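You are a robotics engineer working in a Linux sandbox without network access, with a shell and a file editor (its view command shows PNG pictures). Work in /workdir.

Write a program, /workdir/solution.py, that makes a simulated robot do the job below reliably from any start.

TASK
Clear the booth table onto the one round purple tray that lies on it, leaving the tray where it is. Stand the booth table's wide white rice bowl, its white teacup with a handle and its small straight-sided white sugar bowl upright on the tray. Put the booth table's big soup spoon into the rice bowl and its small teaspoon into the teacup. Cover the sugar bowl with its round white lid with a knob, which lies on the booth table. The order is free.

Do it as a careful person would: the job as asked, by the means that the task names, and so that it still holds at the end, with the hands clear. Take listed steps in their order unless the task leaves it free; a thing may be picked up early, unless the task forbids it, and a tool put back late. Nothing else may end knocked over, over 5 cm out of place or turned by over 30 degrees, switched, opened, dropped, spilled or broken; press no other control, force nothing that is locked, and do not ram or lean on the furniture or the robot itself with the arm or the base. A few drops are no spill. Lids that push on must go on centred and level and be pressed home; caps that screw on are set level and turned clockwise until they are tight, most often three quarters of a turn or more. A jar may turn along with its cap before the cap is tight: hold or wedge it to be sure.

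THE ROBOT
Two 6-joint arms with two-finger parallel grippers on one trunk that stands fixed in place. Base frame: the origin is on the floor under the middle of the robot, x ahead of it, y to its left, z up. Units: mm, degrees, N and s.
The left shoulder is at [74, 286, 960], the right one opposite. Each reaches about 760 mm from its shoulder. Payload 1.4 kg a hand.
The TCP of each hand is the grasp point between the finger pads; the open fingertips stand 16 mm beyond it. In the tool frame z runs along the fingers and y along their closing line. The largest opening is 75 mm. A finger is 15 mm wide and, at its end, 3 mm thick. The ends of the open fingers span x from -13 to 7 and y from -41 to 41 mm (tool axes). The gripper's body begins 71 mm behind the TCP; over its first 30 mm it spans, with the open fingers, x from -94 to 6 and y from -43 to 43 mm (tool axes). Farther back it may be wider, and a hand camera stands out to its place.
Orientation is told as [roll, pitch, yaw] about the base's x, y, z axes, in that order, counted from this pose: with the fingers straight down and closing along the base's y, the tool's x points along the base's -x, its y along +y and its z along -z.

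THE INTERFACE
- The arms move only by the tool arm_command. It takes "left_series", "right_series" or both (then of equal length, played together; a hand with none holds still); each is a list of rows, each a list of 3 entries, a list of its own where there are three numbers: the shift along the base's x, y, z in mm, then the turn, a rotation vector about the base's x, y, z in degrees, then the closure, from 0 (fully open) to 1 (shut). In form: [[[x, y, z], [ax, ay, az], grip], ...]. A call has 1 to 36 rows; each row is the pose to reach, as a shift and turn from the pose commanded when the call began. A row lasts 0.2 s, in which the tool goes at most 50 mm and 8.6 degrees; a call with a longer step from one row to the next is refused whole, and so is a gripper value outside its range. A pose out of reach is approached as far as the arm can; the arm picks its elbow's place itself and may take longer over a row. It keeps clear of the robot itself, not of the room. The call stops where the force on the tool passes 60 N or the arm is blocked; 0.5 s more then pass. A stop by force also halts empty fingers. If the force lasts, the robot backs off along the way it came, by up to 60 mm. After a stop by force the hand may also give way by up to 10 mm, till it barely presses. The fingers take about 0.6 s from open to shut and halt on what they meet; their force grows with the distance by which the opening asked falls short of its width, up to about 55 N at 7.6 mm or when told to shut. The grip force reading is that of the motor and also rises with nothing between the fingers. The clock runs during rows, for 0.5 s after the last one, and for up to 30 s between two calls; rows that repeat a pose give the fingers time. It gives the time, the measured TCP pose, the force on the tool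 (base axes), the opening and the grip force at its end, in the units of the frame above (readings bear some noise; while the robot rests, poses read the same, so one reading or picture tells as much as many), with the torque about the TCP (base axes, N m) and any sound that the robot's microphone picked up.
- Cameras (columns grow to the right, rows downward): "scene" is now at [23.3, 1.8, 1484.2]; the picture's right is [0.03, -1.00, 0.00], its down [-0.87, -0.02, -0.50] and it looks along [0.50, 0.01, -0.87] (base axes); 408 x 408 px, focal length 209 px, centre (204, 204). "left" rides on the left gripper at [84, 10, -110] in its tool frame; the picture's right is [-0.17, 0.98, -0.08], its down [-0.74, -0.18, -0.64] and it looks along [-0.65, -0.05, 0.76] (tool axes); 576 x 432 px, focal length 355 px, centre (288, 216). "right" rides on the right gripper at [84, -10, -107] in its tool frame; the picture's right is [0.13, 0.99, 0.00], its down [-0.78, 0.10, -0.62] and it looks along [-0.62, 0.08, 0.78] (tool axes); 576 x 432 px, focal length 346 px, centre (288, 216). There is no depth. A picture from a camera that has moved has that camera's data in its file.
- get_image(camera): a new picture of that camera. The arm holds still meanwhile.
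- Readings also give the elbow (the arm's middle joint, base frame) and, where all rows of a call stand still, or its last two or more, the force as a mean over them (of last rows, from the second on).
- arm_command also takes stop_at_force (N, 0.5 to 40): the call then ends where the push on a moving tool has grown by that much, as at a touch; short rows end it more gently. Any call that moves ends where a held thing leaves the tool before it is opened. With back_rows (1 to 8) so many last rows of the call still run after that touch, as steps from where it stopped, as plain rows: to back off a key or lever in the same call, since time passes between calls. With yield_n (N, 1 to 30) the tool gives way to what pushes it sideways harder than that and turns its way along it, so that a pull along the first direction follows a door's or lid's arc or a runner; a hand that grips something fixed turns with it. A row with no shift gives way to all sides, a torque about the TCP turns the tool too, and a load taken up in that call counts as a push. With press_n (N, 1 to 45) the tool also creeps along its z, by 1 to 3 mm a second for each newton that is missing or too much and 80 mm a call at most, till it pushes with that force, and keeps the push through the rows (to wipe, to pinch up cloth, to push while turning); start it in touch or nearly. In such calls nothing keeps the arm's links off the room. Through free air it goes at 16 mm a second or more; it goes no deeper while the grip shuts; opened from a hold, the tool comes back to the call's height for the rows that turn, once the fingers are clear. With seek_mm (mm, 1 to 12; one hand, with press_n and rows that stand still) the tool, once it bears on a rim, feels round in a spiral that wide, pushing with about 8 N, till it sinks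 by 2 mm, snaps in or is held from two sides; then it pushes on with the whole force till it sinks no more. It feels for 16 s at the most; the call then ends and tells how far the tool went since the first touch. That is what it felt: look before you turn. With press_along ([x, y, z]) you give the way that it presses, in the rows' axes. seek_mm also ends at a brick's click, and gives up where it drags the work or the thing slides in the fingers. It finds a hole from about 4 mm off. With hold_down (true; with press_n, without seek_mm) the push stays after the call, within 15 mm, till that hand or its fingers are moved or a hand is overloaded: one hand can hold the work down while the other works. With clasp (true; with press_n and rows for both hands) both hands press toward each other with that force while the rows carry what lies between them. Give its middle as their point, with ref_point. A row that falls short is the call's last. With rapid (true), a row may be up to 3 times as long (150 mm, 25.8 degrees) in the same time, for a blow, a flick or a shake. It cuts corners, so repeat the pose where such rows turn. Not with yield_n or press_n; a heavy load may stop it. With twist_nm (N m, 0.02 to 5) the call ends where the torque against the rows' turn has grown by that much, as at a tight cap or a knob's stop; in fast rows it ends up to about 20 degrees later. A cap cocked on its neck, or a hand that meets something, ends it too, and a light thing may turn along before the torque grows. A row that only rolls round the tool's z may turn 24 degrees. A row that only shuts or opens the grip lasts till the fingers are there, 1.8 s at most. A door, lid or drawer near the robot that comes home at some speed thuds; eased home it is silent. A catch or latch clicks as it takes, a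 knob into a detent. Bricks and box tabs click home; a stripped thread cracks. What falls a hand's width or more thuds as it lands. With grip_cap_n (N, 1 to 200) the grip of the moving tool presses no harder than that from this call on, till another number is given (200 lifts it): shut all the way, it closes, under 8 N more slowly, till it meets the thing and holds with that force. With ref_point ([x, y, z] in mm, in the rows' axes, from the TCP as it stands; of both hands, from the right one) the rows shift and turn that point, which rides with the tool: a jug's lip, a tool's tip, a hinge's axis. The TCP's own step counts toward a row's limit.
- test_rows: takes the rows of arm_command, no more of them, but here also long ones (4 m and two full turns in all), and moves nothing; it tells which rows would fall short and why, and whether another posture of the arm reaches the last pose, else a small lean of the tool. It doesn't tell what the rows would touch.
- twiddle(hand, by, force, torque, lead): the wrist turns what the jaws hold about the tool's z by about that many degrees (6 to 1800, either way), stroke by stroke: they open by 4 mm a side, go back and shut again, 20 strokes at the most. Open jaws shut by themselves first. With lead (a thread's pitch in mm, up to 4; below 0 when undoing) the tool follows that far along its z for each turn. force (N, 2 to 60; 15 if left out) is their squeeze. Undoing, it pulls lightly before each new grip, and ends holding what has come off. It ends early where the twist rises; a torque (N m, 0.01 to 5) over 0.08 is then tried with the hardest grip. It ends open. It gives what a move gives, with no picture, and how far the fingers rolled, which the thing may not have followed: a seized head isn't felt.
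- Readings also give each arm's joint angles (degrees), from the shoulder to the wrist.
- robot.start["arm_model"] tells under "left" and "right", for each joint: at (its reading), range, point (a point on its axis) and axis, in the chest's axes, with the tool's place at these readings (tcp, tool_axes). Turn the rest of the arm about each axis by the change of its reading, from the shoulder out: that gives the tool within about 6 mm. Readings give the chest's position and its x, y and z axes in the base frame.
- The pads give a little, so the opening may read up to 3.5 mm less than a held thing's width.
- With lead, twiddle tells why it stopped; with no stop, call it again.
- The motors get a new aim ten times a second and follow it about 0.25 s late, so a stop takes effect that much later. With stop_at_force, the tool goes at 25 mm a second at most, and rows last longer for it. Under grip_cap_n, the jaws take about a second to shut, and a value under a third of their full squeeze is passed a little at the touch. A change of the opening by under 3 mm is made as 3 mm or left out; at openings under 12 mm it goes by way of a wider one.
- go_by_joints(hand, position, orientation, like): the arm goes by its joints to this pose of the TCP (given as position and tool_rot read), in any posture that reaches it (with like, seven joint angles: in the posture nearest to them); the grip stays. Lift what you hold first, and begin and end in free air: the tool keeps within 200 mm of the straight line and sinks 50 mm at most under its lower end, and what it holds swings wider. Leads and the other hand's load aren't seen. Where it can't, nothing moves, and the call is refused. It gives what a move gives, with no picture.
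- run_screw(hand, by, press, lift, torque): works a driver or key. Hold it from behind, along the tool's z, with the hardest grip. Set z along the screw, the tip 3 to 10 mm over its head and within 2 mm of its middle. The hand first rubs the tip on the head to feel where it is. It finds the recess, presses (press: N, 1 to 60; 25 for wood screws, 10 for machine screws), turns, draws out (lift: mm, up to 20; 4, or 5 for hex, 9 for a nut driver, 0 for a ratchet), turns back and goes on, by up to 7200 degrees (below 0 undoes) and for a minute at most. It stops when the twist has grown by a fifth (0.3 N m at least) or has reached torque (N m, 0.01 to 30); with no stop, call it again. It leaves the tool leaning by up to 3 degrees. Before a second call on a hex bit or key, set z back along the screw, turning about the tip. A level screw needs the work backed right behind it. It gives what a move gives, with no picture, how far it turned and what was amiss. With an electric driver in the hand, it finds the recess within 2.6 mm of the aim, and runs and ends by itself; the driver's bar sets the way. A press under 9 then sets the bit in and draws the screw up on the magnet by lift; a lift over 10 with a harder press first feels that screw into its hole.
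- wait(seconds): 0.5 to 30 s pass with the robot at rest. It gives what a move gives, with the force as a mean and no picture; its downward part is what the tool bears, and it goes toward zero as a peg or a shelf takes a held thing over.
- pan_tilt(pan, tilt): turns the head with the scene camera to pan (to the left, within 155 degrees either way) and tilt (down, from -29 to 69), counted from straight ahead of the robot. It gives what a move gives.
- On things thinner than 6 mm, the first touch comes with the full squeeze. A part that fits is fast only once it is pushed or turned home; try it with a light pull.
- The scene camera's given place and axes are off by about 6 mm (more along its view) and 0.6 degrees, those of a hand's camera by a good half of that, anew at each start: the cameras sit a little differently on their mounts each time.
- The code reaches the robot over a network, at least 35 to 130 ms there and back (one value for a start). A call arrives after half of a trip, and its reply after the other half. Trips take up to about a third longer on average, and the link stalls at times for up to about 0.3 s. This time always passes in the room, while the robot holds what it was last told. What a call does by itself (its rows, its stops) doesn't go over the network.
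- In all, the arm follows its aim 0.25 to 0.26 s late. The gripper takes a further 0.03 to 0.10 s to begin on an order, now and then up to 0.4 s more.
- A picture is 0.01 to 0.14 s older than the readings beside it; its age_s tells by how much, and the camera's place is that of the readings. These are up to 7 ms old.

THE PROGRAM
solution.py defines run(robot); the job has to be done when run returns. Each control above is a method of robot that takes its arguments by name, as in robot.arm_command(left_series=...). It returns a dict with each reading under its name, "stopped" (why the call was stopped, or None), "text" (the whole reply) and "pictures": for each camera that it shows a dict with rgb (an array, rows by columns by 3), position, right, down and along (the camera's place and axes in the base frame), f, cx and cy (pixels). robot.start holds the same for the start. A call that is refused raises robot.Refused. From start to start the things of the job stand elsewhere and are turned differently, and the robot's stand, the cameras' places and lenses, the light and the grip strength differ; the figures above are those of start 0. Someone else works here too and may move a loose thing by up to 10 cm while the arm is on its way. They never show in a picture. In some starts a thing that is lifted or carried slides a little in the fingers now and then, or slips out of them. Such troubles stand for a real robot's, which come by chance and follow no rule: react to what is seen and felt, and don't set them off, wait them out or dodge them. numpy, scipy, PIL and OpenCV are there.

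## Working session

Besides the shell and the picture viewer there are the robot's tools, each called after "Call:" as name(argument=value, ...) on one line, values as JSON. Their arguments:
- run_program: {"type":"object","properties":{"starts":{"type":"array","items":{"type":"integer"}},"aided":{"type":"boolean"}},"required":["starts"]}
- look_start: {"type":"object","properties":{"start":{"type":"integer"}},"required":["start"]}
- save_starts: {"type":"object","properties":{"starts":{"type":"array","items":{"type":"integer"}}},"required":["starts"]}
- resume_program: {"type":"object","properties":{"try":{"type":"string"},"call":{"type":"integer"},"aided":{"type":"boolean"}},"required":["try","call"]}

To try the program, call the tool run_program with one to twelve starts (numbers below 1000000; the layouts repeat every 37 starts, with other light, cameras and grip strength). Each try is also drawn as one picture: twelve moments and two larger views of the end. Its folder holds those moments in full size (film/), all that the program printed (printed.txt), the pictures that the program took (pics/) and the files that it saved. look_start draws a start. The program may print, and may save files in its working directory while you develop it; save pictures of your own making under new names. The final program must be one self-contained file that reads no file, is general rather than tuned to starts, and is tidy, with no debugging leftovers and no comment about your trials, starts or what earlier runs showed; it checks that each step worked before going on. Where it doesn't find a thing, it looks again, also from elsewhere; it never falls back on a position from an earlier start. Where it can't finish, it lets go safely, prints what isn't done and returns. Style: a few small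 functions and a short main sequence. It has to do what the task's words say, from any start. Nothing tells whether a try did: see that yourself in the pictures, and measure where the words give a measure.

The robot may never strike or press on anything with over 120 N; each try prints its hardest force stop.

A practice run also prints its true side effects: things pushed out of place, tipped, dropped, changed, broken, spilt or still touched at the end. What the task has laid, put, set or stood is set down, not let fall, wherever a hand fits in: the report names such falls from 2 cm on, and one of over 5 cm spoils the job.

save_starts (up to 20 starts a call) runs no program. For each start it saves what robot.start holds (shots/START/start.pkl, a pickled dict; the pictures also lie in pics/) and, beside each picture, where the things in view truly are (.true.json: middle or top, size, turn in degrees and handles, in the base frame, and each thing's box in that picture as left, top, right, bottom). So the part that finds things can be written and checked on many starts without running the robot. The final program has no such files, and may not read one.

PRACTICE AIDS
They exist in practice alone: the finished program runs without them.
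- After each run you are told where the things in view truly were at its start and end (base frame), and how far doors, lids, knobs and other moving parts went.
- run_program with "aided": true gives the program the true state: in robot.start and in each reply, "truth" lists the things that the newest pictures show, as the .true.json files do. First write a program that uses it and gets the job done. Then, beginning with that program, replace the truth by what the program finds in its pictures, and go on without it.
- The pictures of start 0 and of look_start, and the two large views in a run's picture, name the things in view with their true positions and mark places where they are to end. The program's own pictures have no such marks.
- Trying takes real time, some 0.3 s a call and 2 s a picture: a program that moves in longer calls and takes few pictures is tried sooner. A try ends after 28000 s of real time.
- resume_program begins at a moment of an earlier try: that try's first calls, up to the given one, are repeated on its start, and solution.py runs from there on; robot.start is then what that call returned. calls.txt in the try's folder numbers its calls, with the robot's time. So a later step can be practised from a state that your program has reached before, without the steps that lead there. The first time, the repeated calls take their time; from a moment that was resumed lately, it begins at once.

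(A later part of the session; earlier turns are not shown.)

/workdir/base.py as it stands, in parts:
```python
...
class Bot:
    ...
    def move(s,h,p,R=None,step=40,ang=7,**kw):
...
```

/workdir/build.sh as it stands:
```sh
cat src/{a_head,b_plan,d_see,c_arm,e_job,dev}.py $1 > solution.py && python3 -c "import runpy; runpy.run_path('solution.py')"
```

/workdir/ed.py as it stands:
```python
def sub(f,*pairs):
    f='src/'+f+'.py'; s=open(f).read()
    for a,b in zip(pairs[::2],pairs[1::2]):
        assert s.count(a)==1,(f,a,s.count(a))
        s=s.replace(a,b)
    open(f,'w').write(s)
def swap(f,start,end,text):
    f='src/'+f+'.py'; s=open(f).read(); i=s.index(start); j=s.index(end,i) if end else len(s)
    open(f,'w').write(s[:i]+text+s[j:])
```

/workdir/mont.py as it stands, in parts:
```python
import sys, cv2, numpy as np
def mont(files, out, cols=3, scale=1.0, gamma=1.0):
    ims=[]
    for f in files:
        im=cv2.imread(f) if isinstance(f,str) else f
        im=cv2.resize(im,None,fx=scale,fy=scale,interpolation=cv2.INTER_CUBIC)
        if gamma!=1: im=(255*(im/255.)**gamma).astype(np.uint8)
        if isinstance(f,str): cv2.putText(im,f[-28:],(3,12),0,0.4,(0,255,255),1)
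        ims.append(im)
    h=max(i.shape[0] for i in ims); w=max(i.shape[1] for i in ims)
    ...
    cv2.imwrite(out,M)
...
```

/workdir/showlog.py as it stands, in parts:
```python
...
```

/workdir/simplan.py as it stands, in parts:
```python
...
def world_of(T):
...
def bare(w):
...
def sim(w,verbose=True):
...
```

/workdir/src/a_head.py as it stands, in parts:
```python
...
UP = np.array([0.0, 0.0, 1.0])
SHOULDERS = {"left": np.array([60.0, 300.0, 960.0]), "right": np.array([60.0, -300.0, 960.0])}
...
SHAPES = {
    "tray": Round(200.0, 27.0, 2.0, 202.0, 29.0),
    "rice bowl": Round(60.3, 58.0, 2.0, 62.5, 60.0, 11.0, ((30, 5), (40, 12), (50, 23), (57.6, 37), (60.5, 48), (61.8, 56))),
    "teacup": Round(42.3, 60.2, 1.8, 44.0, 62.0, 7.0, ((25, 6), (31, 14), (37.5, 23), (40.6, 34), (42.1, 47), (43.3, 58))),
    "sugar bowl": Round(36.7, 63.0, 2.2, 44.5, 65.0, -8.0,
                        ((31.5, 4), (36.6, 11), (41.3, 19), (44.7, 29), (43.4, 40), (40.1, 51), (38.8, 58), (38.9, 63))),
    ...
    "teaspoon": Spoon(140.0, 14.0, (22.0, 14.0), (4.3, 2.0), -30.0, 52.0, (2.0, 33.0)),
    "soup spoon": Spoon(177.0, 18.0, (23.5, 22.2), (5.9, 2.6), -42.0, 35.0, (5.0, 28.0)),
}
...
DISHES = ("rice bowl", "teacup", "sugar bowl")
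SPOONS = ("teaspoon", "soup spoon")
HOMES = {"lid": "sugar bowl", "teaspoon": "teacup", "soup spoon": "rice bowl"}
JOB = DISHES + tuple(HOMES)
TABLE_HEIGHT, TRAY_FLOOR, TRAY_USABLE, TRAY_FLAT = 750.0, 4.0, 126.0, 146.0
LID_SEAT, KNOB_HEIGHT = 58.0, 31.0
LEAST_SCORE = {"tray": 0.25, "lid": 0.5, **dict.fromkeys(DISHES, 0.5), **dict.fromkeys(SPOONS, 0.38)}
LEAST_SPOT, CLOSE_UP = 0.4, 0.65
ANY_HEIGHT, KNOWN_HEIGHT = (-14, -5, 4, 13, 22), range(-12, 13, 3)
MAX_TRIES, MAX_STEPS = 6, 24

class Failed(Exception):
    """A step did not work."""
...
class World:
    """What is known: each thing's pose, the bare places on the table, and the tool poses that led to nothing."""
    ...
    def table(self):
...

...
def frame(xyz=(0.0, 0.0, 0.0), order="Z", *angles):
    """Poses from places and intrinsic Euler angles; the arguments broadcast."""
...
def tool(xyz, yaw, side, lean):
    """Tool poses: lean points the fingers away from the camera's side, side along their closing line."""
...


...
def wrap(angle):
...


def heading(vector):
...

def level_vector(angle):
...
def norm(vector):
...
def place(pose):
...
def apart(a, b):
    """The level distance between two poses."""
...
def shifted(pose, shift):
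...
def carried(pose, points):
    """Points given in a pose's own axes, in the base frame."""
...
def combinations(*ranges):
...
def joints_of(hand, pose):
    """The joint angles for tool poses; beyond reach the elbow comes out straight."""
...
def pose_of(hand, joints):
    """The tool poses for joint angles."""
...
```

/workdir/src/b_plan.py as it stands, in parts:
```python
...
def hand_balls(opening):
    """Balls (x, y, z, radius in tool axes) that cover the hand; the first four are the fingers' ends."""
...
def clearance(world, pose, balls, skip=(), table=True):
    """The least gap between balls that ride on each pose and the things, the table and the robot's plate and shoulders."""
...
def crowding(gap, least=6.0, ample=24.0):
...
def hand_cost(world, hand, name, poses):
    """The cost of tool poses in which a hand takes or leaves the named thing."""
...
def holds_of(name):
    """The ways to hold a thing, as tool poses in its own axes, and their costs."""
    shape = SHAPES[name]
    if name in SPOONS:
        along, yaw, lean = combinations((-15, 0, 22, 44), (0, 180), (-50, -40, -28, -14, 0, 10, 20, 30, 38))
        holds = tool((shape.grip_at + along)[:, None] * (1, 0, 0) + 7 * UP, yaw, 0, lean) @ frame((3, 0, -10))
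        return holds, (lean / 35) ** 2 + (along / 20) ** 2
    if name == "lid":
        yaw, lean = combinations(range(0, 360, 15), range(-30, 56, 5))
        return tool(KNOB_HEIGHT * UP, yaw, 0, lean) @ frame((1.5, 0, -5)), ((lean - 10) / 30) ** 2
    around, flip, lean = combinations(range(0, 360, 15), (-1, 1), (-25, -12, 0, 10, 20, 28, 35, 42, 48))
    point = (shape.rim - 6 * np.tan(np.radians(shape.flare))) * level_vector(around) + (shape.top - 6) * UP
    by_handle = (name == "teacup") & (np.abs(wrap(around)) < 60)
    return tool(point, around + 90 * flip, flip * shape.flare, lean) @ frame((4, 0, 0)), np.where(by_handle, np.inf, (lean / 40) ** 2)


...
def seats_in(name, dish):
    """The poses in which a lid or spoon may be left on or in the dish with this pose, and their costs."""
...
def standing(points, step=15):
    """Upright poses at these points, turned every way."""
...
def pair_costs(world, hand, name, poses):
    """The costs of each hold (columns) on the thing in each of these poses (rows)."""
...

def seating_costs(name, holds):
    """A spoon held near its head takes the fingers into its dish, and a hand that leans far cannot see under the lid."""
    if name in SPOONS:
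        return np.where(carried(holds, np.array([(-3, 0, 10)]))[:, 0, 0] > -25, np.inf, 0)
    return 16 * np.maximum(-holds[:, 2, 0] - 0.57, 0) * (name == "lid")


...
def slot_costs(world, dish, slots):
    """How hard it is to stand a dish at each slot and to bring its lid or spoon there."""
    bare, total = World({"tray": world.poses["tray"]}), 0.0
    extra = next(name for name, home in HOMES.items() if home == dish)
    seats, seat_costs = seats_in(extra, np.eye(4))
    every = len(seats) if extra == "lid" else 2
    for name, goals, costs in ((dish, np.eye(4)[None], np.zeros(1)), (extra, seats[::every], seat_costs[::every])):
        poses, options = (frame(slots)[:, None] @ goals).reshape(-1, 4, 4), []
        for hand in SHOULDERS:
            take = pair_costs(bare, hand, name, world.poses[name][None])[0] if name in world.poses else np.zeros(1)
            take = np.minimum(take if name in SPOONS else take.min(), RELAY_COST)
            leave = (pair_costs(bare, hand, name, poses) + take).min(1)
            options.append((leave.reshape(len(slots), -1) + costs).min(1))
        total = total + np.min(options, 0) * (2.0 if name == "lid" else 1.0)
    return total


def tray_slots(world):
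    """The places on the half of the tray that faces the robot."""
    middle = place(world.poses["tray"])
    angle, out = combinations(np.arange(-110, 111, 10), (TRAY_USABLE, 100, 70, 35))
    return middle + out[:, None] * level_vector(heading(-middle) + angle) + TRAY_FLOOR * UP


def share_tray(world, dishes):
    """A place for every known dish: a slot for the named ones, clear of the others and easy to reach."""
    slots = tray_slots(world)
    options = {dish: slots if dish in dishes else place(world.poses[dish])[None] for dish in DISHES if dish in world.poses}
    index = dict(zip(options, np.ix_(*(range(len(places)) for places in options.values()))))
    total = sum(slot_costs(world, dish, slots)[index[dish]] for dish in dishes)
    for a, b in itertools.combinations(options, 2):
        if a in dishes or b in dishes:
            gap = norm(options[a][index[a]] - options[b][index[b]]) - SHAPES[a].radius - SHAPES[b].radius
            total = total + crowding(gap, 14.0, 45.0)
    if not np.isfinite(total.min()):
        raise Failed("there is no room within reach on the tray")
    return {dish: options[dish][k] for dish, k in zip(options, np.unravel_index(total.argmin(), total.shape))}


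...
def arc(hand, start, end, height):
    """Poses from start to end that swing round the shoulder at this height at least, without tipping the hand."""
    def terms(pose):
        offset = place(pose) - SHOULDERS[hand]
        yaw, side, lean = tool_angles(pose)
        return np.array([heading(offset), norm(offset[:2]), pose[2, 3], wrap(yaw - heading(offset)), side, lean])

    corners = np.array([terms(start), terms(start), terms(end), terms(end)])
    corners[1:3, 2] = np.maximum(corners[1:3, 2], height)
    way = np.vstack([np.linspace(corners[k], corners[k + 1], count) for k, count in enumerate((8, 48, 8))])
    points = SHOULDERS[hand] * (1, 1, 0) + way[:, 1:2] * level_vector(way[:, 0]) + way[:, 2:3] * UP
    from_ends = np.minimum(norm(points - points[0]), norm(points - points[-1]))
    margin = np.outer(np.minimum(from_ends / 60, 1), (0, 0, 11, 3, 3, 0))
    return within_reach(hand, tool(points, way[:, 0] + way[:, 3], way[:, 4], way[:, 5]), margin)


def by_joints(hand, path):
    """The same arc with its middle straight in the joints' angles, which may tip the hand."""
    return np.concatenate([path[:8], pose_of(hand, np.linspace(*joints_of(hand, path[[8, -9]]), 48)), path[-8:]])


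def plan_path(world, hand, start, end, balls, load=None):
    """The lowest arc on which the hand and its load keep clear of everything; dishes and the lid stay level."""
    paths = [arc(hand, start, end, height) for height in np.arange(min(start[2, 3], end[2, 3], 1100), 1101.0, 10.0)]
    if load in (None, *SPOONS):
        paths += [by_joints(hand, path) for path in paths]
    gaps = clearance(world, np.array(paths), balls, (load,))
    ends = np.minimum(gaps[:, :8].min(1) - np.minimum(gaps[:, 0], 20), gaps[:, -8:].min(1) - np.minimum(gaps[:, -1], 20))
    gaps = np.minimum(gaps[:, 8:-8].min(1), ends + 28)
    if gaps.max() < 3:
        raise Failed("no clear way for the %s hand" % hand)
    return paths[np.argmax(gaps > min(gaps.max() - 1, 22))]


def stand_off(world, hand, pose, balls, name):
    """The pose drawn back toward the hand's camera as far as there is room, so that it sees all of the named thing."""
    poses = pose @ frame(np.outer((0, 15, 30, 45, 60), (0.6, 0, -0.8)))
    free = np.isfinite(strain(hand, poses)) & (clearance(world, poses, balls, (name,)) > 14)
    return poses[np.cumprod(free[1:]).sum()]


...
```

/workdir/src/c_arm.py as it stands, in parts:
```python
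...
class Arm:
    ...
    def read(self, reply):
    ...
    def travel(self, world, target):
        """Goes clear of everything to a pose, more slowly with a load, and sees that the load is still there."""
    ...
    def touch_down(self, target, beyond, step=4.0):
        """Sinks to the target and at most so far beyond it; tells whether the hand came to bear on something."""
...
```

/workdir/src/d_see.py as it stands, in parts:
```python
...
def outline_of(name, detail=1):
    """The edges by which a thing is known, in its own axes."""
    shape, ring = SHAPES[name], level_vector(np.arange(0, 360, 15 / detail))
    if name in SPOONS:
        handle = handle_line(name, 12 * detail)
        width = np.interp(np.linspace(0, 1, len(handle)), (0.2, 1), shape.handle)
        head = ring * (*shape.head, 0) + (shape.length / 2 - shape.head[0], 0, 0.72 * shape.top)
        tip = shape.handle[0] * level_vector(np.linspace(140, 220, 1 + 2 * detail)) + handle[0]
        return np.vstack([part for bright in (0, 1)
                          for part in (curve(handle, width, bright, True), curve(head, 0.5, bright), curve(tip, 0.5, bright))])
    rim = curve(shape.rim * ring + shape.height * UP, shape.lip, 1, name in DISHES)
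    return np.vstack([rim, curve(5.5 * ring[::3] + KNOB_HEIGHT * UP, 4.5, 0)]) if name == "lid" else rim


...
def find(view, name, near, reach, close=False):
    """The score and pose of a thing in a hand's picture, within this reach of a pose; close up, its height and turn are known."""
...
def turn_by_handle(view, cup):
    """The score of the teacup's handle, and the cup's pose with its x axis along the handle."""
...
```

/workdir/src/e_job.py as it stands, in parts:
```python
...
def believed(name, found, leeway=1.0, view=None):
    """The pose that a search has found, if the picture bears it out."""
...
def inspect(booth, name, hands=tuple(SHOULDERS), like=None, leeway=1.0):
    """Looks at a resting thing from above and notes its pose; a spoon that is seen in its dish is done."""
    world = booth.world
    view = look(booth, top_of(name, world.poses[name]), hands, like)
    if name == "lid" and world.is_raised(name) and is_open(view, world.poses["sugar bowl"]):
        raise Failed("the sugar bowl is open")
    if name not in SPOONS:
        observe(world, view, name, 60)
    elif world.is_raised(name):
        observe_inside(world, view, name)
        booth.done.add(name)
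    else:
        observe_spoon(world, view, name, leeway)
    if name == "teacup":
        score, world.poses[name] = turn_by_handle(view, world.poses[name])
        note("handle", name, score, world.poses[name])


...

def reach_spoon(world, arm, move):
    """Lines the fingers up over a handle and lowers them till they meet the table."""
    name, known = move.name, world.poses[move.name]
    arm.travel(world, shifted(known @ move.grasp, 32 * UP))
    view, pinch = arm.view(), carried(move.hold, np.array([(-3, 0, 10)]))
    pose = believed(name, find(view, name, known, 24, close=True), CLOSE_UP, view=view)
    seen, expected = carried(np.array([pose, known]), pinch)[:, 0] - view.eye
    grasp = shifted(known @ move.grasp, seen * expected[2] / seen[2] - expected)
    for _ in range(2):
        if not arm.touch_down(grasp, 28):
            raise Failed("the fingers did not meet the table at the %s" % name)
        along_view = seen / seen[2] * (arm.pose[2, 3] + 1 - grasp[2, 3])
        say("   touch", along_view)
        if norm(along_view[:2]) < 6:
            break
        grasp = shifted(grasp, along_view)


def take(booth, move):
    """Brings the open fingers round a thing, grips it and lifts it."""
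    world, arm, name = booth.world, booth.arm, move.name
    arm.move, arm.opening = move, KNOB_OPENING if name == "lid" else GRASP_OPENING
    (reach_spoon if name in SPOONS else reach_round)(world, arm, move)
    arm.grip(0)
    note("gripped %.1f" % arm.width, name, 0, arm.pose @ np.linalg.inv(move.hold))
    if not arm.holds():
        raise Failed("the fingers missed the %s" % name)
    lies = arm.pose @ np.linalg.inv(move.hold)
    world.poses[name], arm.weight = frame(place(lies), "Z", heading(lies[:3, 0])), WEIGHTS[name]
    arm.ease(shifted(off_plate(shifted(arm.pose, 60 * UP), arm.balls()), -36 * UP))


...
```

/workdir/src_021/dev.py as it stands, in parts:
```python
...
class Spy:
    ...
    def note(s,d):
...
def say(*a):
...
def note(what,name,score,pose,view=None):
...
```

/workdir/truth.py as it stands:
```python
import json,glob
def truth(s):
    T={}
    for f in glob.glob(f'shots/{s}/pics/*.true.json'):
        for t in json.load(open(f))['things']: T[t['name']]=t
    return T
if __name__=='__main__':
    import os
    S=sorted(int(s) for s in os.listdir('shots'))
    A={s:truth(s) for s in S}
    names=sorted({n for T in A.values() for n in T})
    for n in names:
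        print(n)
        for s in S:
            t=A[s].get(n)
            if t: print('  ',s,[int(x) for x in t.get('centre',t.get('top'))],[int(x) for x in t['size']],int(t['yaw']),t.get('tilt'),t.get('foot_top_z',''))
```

View /workdir/v/a.png

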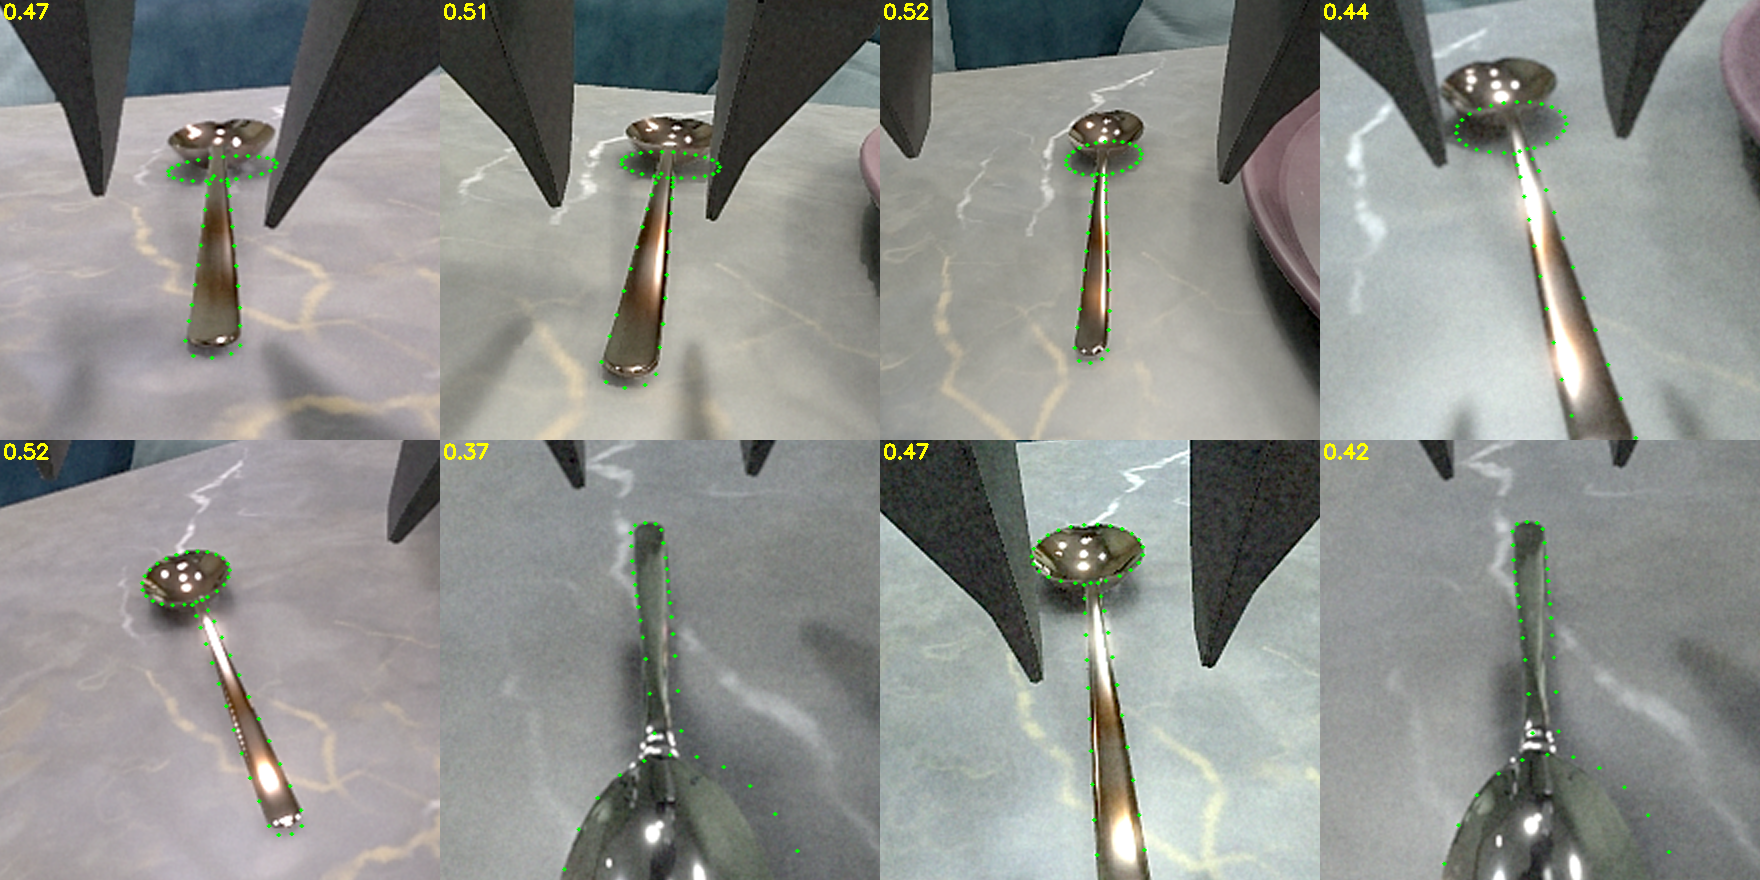

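```bash
cd /workdir && cat > e25.py <<'EOF'
from ed import *
sub('d_see',"head = ring * (*shape.head, 0) +","head = ring[::2] * (*shape.head, 0) +")
sub('a_head',"(5.9, 2.6)","(5.7, 2.6)","MAX_TRIES, MAX_STEPS = 6, 24","MAX_TRIES, MAX_STEPS = 8, 26")
swap('e_job','def reach_spoon','def take','''def reach_spoon(world, arm, move):
    """Lines the fingers up over a handle and lowers them till they meet the table."""
    name, known = move.name, world.poses[move.name]
    arm.travel(world, shifted(known @ move.grasp, 32 * UP))
    view, pinch = arm.view(), carried(move.hold, np.array([(-3, 0, 10)]))
    pose = believed(name, find(view, name, known, 24, close=True), CLOSE_UP, view=view)
    seen, expected = carried(np.array([pose, known]), pinch)[:, 0] - view.eye

    def grasp_at(higher):
        """The grasp on the line of view, with the table so much higher than supposed."""
        along, across, _ = (seen * (expected[2] + higher) / seen[2] - expected) @ known[:3, :3]
        return known @ frame((np.clip(along, -12, 12), across, higher)) @ move.grasp

    grasp = grasp_at(0.0)
    for _ in range(2):
        if not arm.touch_down(grasp, 28):
            raise Failed("the fingers did not meet the table at the %s" % name)
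        tried, grasp = grasp, grasp_at((arm.pose - known @ move.grasp)[2, 3] + 1 - arm.width / 2 * abs(grasp[2, 1]))
        say("   touch", place(grasp) - place(tried))
        if apart(tried, grasp) < 6:
            break


''')
sub('e_job','''        score, world.poses[name] = turn_by_handle(view, world.poses[name])
        note("handle", name, score, world.poses[name])
''','''        score, turned = turn_by_handle(view, world.poses[name])
        note("handle", name, score, turned)
        if like is None or score > LEAST_HANDLE:
            world.poses[name] = turned
''')
sub('a_head','LEAST_SPOT, CLOSE_UP = 0.4, 0.65','LEAST_SPOT, LEAST_HANDLE, CLOSE_UP = 0.4, 0.62, 0.65')
EOF
python3 e25.py; grep -h " handle " runs/02*/trace.txt | sed -E 's/.*teacup ([0-9.]+) .*yaw ([-0-9]+) .*\], ([-0-9.]+), [0-9]+, .*/\1 \2 \3/' | awk '{d=$2-$3; if(d>180)d-=360; if(d<-180)d+=360; printf "%s:%d ", $1, d}'; echo; python3 - <<'EOF'
exec(open('simplan.py').read().split("if __name__")[0])
for s in range(27):
    T={}
    for k in (s,s+37,s+74): T.update(truth(k))
    w=world_of(T); S=np.array([(74,286),(74,-286)])
    print(s,place(w.poses['tray'])[:2].round(),{n[:4]:int(norm(place(p)[:2]-S).min()) for n,p in w.poses.items()})
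EOF
```

```text
0.75:-1 0.64:1 0.73:-3 0.72:-3 0.79:1 0.73:1 0.70:-1 0.75:-2 0.76:-1 0.66:0 0.77:-1 0.66:0 0.79:-6 0.78:-5 0.83:-5 0.74:-3 0.76:-3 0.78:1 0.82:2 0.71:-1 0.67:-1 0.81:0 0.76:-4 0.80:-2 0.53:-75 0.74:-2 0.81:-2 0.77:-2 0.65:1 0.68:1 0.72:-4 0.77:1 0.62:1 0.68:-1 0.75:-3 0.84:-3 
0 [746. -50.] {'rice': 433, 'tray': 712, 'teac': 320, 'suga': 451, 'lid': 524, 'soup': 469, 'teas': 212}
1 [ 726. -125.] {'rice': 489, 'tray': 671, 'teac': 382, 'suga': 400, 'lid': 516, 'soup': 372, 'teas': 268}
2 [ 772. -111.] {'rice': 424, 'tray': 719, 'teac': 319, 'suga': 438, 'lid': 533, 'soup': 534, 'teas': 158}
3 [753.   6.] {'rice': 367, 'tray': 734, 'teac': 335, 'suga': 466, 'lid': 562, 'soup': 432, 'teas': 207}
4 [727.  -4.] {'rice': 374, 'tray': 711, 'teac': 317, 'suga': 325, 'lid': 520, 'soup': 517, 'teas': 154}
5 [699. -25.] {'rice': 392, 'tray': 677, 'teac': 322, 'suga': 424, 'lid': 467, 'soup': 274, 'teas': 231}
6 [666. -11.] {'rice': 337, 'tray': 652, 'teac': 336, 'suga': 302, 'lid': 444, 'soup': 283, 'teas': 172}
7 [703. -99.] {'rice': 344, 'tray': 656, 'teac': 401, 'suga': 361, 'lid': 461, 'soup': 542, 'teas': 254}
8 [708.  77.] {'rice': 424, 'tray': 667, 'teac': 352, 'suga': 395, 'lid': 549, 'soup': 432, 'teas': 197}
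9 [653. 551.] {'rice': 558, 'teac': 393, 'suga': 242, 'lid': 688, 'soup': 246, 'tray': 636, 'teas': 340}
10 [709. -40.] {'rice': 385, 'tray': 680, 'teac': 389, 'suga': 335, 'lid': 485, 'soup': 472, 'teas': 145}
11 [733.  -8.] {'rice': 444, 'tray': 715, 'teac': 354, 'suga': 366, 'lid': 521, 'soup': 431, 'teas': 245}
12 [ 757. -111.] {'rice': 392, 'tray': 705, 'teac': 376, 'suga': 367, 'lid': 513, 'soup': 493, 'teas': 299}
13 [685.  83.] {'rice': 398, 'tray': 643, 'teac': 336, 'suga': 349, 'lid': 499, 'soup': 449, 'teas': 151}
14 [739.  16.] {'rice': 372, 'tray': 717, 'teac': 409, 'suga': 460, 'lid': 555, 'soup': 432, 'teas': 344}
15 [ 555. -727.] {'rice': 320, 'tray': 652, 'teac': 332, 'suga': 201, 'soup': 490, 'teas': 313}
16 [750.  33.] {'rice': 448, 'tray': 721, 'teac': 364, 'suga': 410, 'lid': 556, 'soup': 444, 'teas': 216}
17 [694. -65.] {'rice': 369, 'tray': 658, 'teac': 381, 'suga': 309, 'lid': 464, 'soup': 444, 'teas': 324}
18 [732.  92.] {'rice': 351, 'tray': 686, 'teac': 425, 'suga': 468, 'lid': 557, 'soup': 415, 'teas': 168}
19 [763. -45.] {'rice': 436, 'tray': 729, 'teac': 421, 'suga': 381, 'lid': 553, 'soup': 252}
20 [ 496. -723.] {'rice': 361, 'tray': 607, 'teac': 240, 'suga': 335, 'lid': 515, 'soup': 442, 'teas': 297}
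21 [763. -47.] {'rice': 408, 'tray': 729, 'teac': 328, 'suga': 414, 'lid': 544, 'soup': 591, 'teas': 300}
22 [752. -46.] {'rice': 432, 'tray': 719, 'teac': 360, 'suga': 361, 'lid': 564, 'soup': 404, 'teas': 188}
23 [763. -92.] {'rice': 449, 'tray': 715, 'teac': 357, 'suga': 417, 'lid': 525, 'soup': 467, 'teas': 276}
24 [ 777. -115.] {'rice': 401, 'tray': 723, 'teac': 312, 'suga': 462, 'lid': 550, 'soup': 545, 'teas': 355}
25 [791. -78.] {'rice': 462, 'tray': 746, 'teac': 440, 'suga': 414, 'lid': 532, 'soup': 425, 'teas': 346}
26 [ 585. -576.] {'rice': 435, 'teac': 250, 'suga': 251, 'lid': 382, 'soup': 610, 'teas': 424, 'tray': 587}
```

```bash
cd /workdir && cat > t_far.py <<'EOF'
exec(open('simplan.py').read().split("if __name__")[0])
np.set_printoptions(precision=1, suppress=True, linewidth=200)
R=np.arange(660,781,10.); print(R)
for dish in DISHES:
    extra=next(n for n,h in HOMES.items() if h==dish); a=[];b=[]
    for r in R:
        p=SHOULDERS['right']*(1,1,0)+r*level_vector(20)+758*UP
        w=World({'tray':frame(p-4*UP+126*level_vector(-30))})
        a.append(pair_costs(w,'right',dish,standing(p)).min())
        S,c=seats_in(extra,frame(p)); w.poses[dish]=frame(p)
        b.append((pair_costs(w,'right',extra,S)+c[:,None]+seating_costs(extra,holds_of(extra)[0])).min())
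    print(dish,np.array(a)); print(extra,np.array(b))
EOF
python3 t_far.py
```

```text
[660. 670. 680. 690. 700. 710. 720. 730. 740. 750. 760. 770. 780.]
rice bowl [0.5 0.6 0.7 0.7 0.9 inf inf inf inf inf inf inf inf]
soup spoon [1.2 1.7 1.7 1.7 1.8 2.2 2.6 2.8 2.9 3.1 3.7 4.2 4.6]
teacup [0.7 0.7 0.8 1.3 inf inf inf inf inf inf inf inf inf]
teaspoon [0.  0.1 0.4 0.8 0.9 1.4 1.8 2.2 3.1 3.6 4.6 inf inf]
sugar bowl [0.7 0.9 inf inf inf inf inf inf inf inf inf inf inf]
lid [3.5 4.1 4.6 5.3 5.9 inf inf inf inf inf inf inf inf]
```

```bash
cd /workdir && cat > t_far.py <<'EOF'
exec(open('simplan.py').read().split("if __name__")[0])
np.set_printoptions(precision=1, suppress=True, linewidth=200)
R=np.arange(640,781,4.)
for dish in DISHES:
    shape=SHAPES[dish]; out=[]
    for L in (35,42,48,52,56,60):
        around, flip, lean = combinations(range(0, 360, 5), (-1, 1), (L,))
        point = (shape.rim - 6 * np.tan(np.radians(shape.flare))) * level_vector(around) + (shape.top - 6) * UP
        H=tool(point, around + 90 * flip, flip * shape.flare, lean) @ frame((4, 0, 0))
        ok=[r for r in R if np.isfinite(hand_cost(World({'tray':frame((0,900,754))}),'right',dish,frame(SHOULDERS['right']*(1,1,0)+r*level_vector(20)+758*UP)@H).min())]
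        out.append(max(ok or [0]))
    print(dish,np.array(out))
w=World({'tray':frame((791,-78,754))}); m=place(w.poses['tray'])
A=np.arange(90,281,10); print(A)
for out in (138,126,100):
  for dish in DISHES:
    print(out,dish[:4],np.array([min(pair_costs(w,h,dish,standing(m+out*level_vector(a)+4*UP)).min() for h in SHOULDERS) for a in A]))
EOF
python3 t_far.py
```

```text
rice bowl [668. 688. 708. 720. 732. 740.]
teacup [648. 672. 692. 704. 716. 728.]
sugar bowl [  0. 656. 676. 692. 708. 720.]
[ 90 100 110 120 130 140 150 160 170 180 190 200 210 220 230 240 250 260 270 280]
138 rice [inf inf inf inf 0.9 0.8 0.6 0.5 0.4 0.4 0.5 0.5 0.4 0.4 0.4 0.6 0.7 inf inf inf]
138 teac [inf inf inf inf inf 1.2 0.8 0.6 0.6 0.4 0.4 0.4 0.4 0.6 0.6 0.7 1.3 inf inf inf]
138 suga [inf inf inf inf inf inf 1.3 0.7 0.7 0.6 0.6 0.6 0.6 0.6 0.7 0.9 inf inf inf inf]
126 rice [inf inf inf inf 1.5 1.  0.7 0.6 0.4 0.4 0.5 0.6 0.4 0.4 0.6 0.6 0.8 inf inf inf]
126 teac [inf inf inf inf inf inf 0.9 0.7 0.6 0.6 0.6 0.5 0.6 0.6 0.7 0.8 inf inf inf inf]
126 suga [inf inf inf inf inf inf inf 0.8 0.7 0.7 0.6 0.6 0.6 0.7 0.7 1.3 inf inf inf inf]
100 rice [inf inf inf inf inf inf 0.9 0.7 0.6 0.6 0.6 0.6 0.6 0.6 0.7 0.8 1.5 inf inf inf]
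100 teac [inf inf inf inf inf inf inf 1.  0.7 0.7 0.7 0.7 0.7 0.7 0.9 inf inf inf inf inf]
100 suga [inf inf inf inf inf inf inf inf 1.2 0.9 0.8 0.8 0.8 1.1 inf inf inf inf inf inf]
```

```bash
cd /workdir && cat > t_way.py <<'EOF'
from lab import *
w=World({'tray':frame((703,-99,760))})
aim=frame((224.7,5.4,920),'xyz',10.2,8.9,46.6)@tool((0,0,0),0,0,0); T=tool((222.4,20,817),36,0,-28); b=hand_balls(75)
print(joints_of('right',aim),joints_of('right',T),clearance(w,T,b))
p=plan_path(w,'right',aim,T,b); print(clearance(w,p,b)[::3].round(), place(p)[::6].round())
for h in (817,850,880,920):
  for f in (lambda a,b:b,by_joints):
    p=f('right',arc('right',aim,T,h)); print(h,clearance(w,p,b)[::3].round())
EOF
python3 t_way.py
```

```text
[55.2 34.  76.8 76.5 11.4 -8.6] [ 56.5  63.5  56.   87.    9.5 -18.3] 12.286957576386897
[ 51.  97. 148. 166. 165. 162. 160. 158. 156. 154. 152. 150. 147. 144. 142. 139. 136. 133. 131.  99.  31.  11.] [[ 225.    5.  920.]
 [ 232.    4. 1018.]
 [ 239.   12. 1033.]
 [ 236.    8. 1030.]
 [ 236.    8. 1026.]
 [ 236.    7. 1022.]
 [ 235.    6. 1017.]
 [ 231.   -0. 1013.]
 [ 230.   -3. 1007.]
 [ 231.   -1. 1002.]
 [ 176.  -72.  915.]]
817 [51. 51. 51. 49. 43. 37. 32. 27. 22. 18. 15. 13. 12. 12. 12. 12. 12. 13. 11. 11. 11. 11.]
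817 [51. 51. 51. 50. 45. 40. 35. 30. 26. 22. 18. 16. 14. 14. 14. 13. 13. 12. 11. 11. 11. 11.]
850 [51. 51. 51. 50. 46. 42. 37. 34. 30. 26. 23. 20. 14. 10.  5.  4.  2. -0. -2.  0.  5. 11.]
850 [51. 51. 51. 50. 45. 40. 36. 31. 27. 22. 18. 14. 10.  6.  3.  1. -1. -2. -4.  0.  5. 11.]
880 [51. 51. 51. 51. 48. 45. 43. 40. 38. 35. 32. 27. 23. 18. 14. 10.  6.  2. -2. -9. -0. 11.]
880 [51. 51. 51. 50. 46. 42. 39. 35. 31. 27. 24. 20. 17. 13. 10.  7.  4.  1. -3. -9. -0. 11.]
920 [51. 51. 51. 51. 51. 51. 50. 50. 48. 46. 44. 42. 40. 38. 37. 37. 37. 35. 35. 21. -9. 11.]
920 [51. 51. 51. 51. 48. 46. 44. 42. 41. 39. 38. 37. 36. 35. 35. 35. 35. 35. 35. 21. -9. 11.]
```

```bash
cd /workdir && cat > e26.py <<'EOF'
from ed import *
swap('b_plan','def by_joints','def stand_off','''def by_joints(hand, path):
    """The same arc with its middle straight in the joints' angles, which may tip the hand."""
    return np.concatenate([path[:16], pose_of(hand, np.linspace(*joints_of(hand, path[[16, -17]]), 48)), path[-16:]])


def plan_path(world, hand, start, end, balls, load=None):
    """The lowest arc on which the hand and its load keep clear of everything; dishes and the lid stay level."""
    paths = [arc(hand, start, end, height) for height in np.arange(min(start[2, 3], end[2, 3], 1100), 1101.0, 10.0)]
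    paths = np.array(paths + [by_joints(hand, path) for path in paths if load in (None, *SPOONS)])
    gaps, wanted = clearance(world, paths, balls, (load,)), 22.0
    for k in (0, -1):
        wanted = np.minimum(wanted, gaps[:, k, None] - 3 + apart(paths, paths[:, k, None]) / 2)
    lack = ((wanted - gaps) / np.maximum(wanted - 3, 8)).max(1)
    if lack.min() > 1:
        raise Failed("no clear way for the %s hand" % hand)
    return paths[np.argmax(lack < max(lack.min(), 0) + 0.05)]


''')
sub('b_plan','enumerate((8, 48, 8))','enumerate((16, 48, 16))',
'''    around, flip, lean = combinations(range(0, 360, 15), (-1, 1), (-25, -12, 0, 10, 20, 28, 35, 42, 48))
''','''    around, flip, lean = combinations(range(0, 360, 15), (-1, 1), (-25, -12, 0, 10, 20, 28, 35, 42, 48, 54))
''',
'''    by_handle = (name == "teacup") & (np.abs(wrap(around)) < 60)
    return tool(point, around + 90 * flip, flip * shape.flare, lean) @ frame((4, 0, 0)), np.where(by_handle, np.inf, (lean / 40) ** 2)
''','''    costs = np.where((name == "teacup") & (np.abs(wrap(around)) < 60), np.inf, (lean / 40) ** 2 + (lean / 54) ** 12)
    return tool(point, around + 90 * flip, flip * shape.flare, lean) @ frame((4, 0, 0)), costs
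''',
'''    angle, out = combinations(np.arange(-110, 111, 10), (TRAY_USABLE, 100, 70, 35))
    return middle + out[:, None] * level_vector(heading(-middle) + angle) + TRAY_FLOOR * UP
''','''    rings = [out * level_vector(heading(-middle) + np.arange(-108, 109, step)) for out, step in ((TRAY_USABLE, 6), (112, 9), (75, 18), (30, 54))]
    return middle + np.vstack(rings) + TRAY_FLOOR * UP
''','crowding(gap, 14.0, 45.0)','crowding(gap, 8.0, 45.0) + crowding(gap, 8.0, 18.0)')
sub('a_head','126.0, 146.0','132.0, 150.0')
EOF
python3 e26.py; python3 t_way.py | head -14
cat > t_far.py <<'EOF'
exec(open('simplan.py').read().split("if __name__")[0])
for s,d in ((25,(0,0)),(25,(20,15)),(3,(35,0)),(24,(8,8))):
    T={}
    for k in (s,s+37,s+74): T.update(truth(k))
    w=world_of(T); w.poses['tray']=shifted(w.poses['tray'],(*d,0)); bare(w); t=time.time()
    try: print(s,sim(w,True),'%.1fs'%(time.time()-t))
    except Failed as e: print(s,e)
EOF
python3 t_far.py
```

```text
[55.2 34.  76.8 76.5 11.4 -8.6] [ 56.5  63.5  56.   87.    9.5 -18.3] 12.286957576386897
[51. 51. 51. 51. 51. 51. 47. 41. 36. 30. 25. 21. 17. 14. 12. 12. 12. 12. 12. 12. 10. 11. 11. 11. 11. 11. 11.] [[225.   5. 920.]
 [225.   5. 920.]
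 [225.   5. 920.]
 [225.   6. 916.]
 [224.   8. 902.]
 [224.  10. 889.]
 [224.  12. 876.]
 [224.  13. 863.]
 [223.  15. 850.]
 [223.  17. 837.]
 [221.  16. 824.]
 [221.  17. 816.]
 [221.  17. 816.]
   teacup     right   1.2  | r573 yaw-26 side-6 lean35 el55 at-31 skew0 | r611 yaw23 side-6 lean35 el47 | 132
   rice bowl  left    2.4  | r655 yaw-4 side11 lean48 el53 at-12 skew0 | r670 yaw-33 side11 lean48 el35 | 132
   sugar bowl right   2.9  | r414 yaw-46 side-7 lean54 el118 at-28 skew0 | r678 yaw-5 side-7 lean54 el47 | 132
   lid        right   7.6  | r540 yaw12 side0 lean55 el107 at-4 skew0 | r680 yaw6 side0 lean55 el46 | 132
   teaspoon   right   1.6  | r522 yaw-26 side0 lean20 el63 at-36 skew0 | r627 yaw115 side-17 lean-35 el40 | 131
   soup spoon left    3.2  | r400 yaw-28 side0 lean10 el96 at-46 skew0 | r670 yaw-118 side45 lean-44 el60 | 172
25 (np.float64(7.626371436135749), 0, []) 11.3s
   sugar bowl right   2.1  | r472 yaw-53 side8 lean48 el108 at24 skew0 | r669 yaw-22 side8 lean48 el39 | 131
   rice bowl  left    3.2  | r655 yaw-4 side11 lean54 el64 at-12 skew0 | r681 yaw-35 side11 lean54 el39 | 132
   teacup     right   3.4  | r526 yaw-49 side7 lean54 el97 at8 skew0 | r680 yaw-21 side7 lean54 el45 | 132
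   lid        right   4.1  | r540 yaw12 side0 lean45 el96 at-3 skew0 | r653 yaw-4 side0 lean45 el38 | 131
   teaspoon   right   5.0  | r520 yaw-26 side0 lean38 el92 at-38 skew0 | r673 yaw122 side-32 lean-30 el47 | 160
   soup spoon left    3.3  | r400 yaw-28 side0 lean10 el96 at-46 skew0 | r684 yaw-120 side45 lean-44 el54 | 171
25 (np.float64(4.990325685472022), 0, []) 17.0s
   teacup     left    1.3  | r319 yaw-52 side6 lean42 el143 at-39 skew0 | r639 yaw-17 side7 lean42 el47 | 132
   sugar bowl right   1.8  | r477 yaw-2 side-7 lean48 el118 at28 skew0 | r662 yaw0 side-8 lean48 el45 | 131
   rice bowl  left    4.0  | r389 yaw-11 side-11 lean54 el144 at27 skew0 | r690 yaw24 side-10 lean54 el39 | 131
   lid        right   5.0  | r572 yaw14 side0 lean50 el91 at-4 skew0 | r662 yaw-4 side0 lean50 el47 | 131
   teaspoon   left    3.7 RELAY | r206 yaw51 side0 lean-14 el132 at-30 skew0 | r252 yaw-104 side0 lean-14 el140 | 538
   teaspoon   left    0.2  | r251 yaw76 side0 lean10 el138 at-25 skew0 | r690 yaw8 side0 lean62 el54 | 99
   soup spoon left    3.5  | r404 yaw31 side0 lean10 el95 at-46 skew0 | r674 yaw-112 side45 lean-44 el47 | 182
3 (np.float64(4.994864396500624), 1, []) 14.8s
   sugar bowl right   1.0  | r526 yaw-27 side7 lean35 el89 at-37 skew0 | r615 yaw-3 side7 lean35 el43 | 132
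   teacup     right   2.4  | r294 yaw63 side-7 lean48 el144 at-2 skew0 | r662 yaw17 side-6 lean48 el47 | 132
   rice bowl  right   2.7  | r390 yaw-20 side11 lean48 el143 at49 skew0 | r662 yaw-31 side11 lean48 el45 | 132
   lid        right   1.4  | r558 yaw17 side0 lean35 el74 at-3 skew0 | r614 yaw0 side0 lean35 el37 | 132
   teaspoon   left    1.1  | r397 yaw-12 side0 lean10 el97 at-25 skew0 | r724 yaw16 side-17 lean65 el43 | 112
   soup spoon left    6.3 RELAY | r531 yaw51 side0 lean20 el51 at-48 skew0 | r406 yaw4 side0 lean20 el108 | 380
   soup spoon right   2.4  | r497 yaw102 side0 lean-14 el64 at-41 skew0 | r665 yaw-74 side35 lean30 el42 | 182
24 (np.float64(6.298583896593133), 1, []) 18.3s
```

```bash
cd /workdir && python3 - <<'EOF'
from ed import *
sub('b_plan','''            leave = (pair_costs(bare, hand, name, poses) + take).min(1)
''','''            leave = (pair_costs(bare, hand, name, poses) + seating_costs(name) + take).min(1)
''','''def seating_costs(name, holds):
    """A spoon held near its head takes the fingers into its dish, and a hand that leans far cannot see under the lid."""
''','''def seating_costs(name):
    """A spoon held near its head takes the fingers into its dish, and a hand that leans far cannot see under the lid."""
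    holds = holds_of(name)[0]
''','seating_costs(name, holds)\n','seating_costs(name)\n')
EOF
python3 t_far.py | grep -v spoon; bash build.sh
```

```text
   sugar bowl right   1.4  | r472 yaw-53 side7 lean42 el104 at24 skew0 | r645 yaw-22 side7 lean42 el42 | 131
   rice bowl  left    3.1  | r655 yaw-4 side11 lean54 el64 at-12 skew0 | r678 yaw-34 side11 lean54 el42 | 132
   teacup     right   2.3  | r525 yaw-49 side6 lean48 el93 at8 skew0 | r656 yaw-20 side6 lean48 el50 | 132
   lid        right   2.5  | r540 yaw12 side0 lean40 el90 at-3 skew0 | r630 yaw-4 side0 lean40 el41 | 131
25 (np.float64(3.6895548510511382), 0, []) 17.9s
   sugar bowl right   1.9  | r472 yaw-53 side8 lean48 el108 at24 skew0 | r666 yaw-21 side8 lean48 el42 | 132
   rice bowl  left    3.2  | r655 yaw-4 side11 lean54 el64 at-12 skew0 | r681 yaw-35 side11 lean54 el39 | 132
   teacup     right   3.4  | r526 yaw-49 side7 lean54 el97 at8 skew0 | r680 yaw-21 side7 lean54 el45 | 132
   lid        right   3.9  | r540 yaw12 side0 lean45 el96 at-3 skew0 | r651 yaw-3 side0 lean45 el40 | 132
25 (np.float64(4.992626468065086), 0, []) 17.6s
   sugar bowl right   1.7  | r477 yaw3 side8 lean48 el118 at-16 skew0 | r652 yaw3 side7 lean48 el51 | 132
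   rice bowl  left    1.2  | r332 yaw-58 side11 lean42 el141 at-58 skew0 | r627 yaw-39 side11 lean42 el52 | 131
   teacup     right   4.0  | r422 yaw-13 side6 lean54 el139 at18 skew0 | r678 yaw-27 side7 lean53 el43 | 132
   lid        right   4.1  | r573 yaw29 side0 lean45 el79 at-4 skew0 | r653 yaw6 side0 lean45 el37 | 132
3 (np.float64(5.600104349428153), 1, []) 17.5s
   sugar bowl right   1.0  | r526 yaw-27 side7 lean35 el89 at-37 skew0 | r615 yaw-3 side7 lean35 el43 | 132
   teacup     right   2.4  | r294 yaw63 side-7 lean48 el144 at-2 skew0 | r662 yaw17 side-6 lean48 el47 | 132
   rice bowl  right   2.7  | r390 yaw-20 side11 lean48 el143 at49 skew0 | r662 yaw-31 side11 lean48 el45 | 132
   lid        right   1.4  | r558 yaw17 side0 lean35 el74 at-3 skew0 | r614 yaw0 side0 lean35 el37 | 132
24 (np.float64(6.298583896593133), 1, []) 18.2s
```

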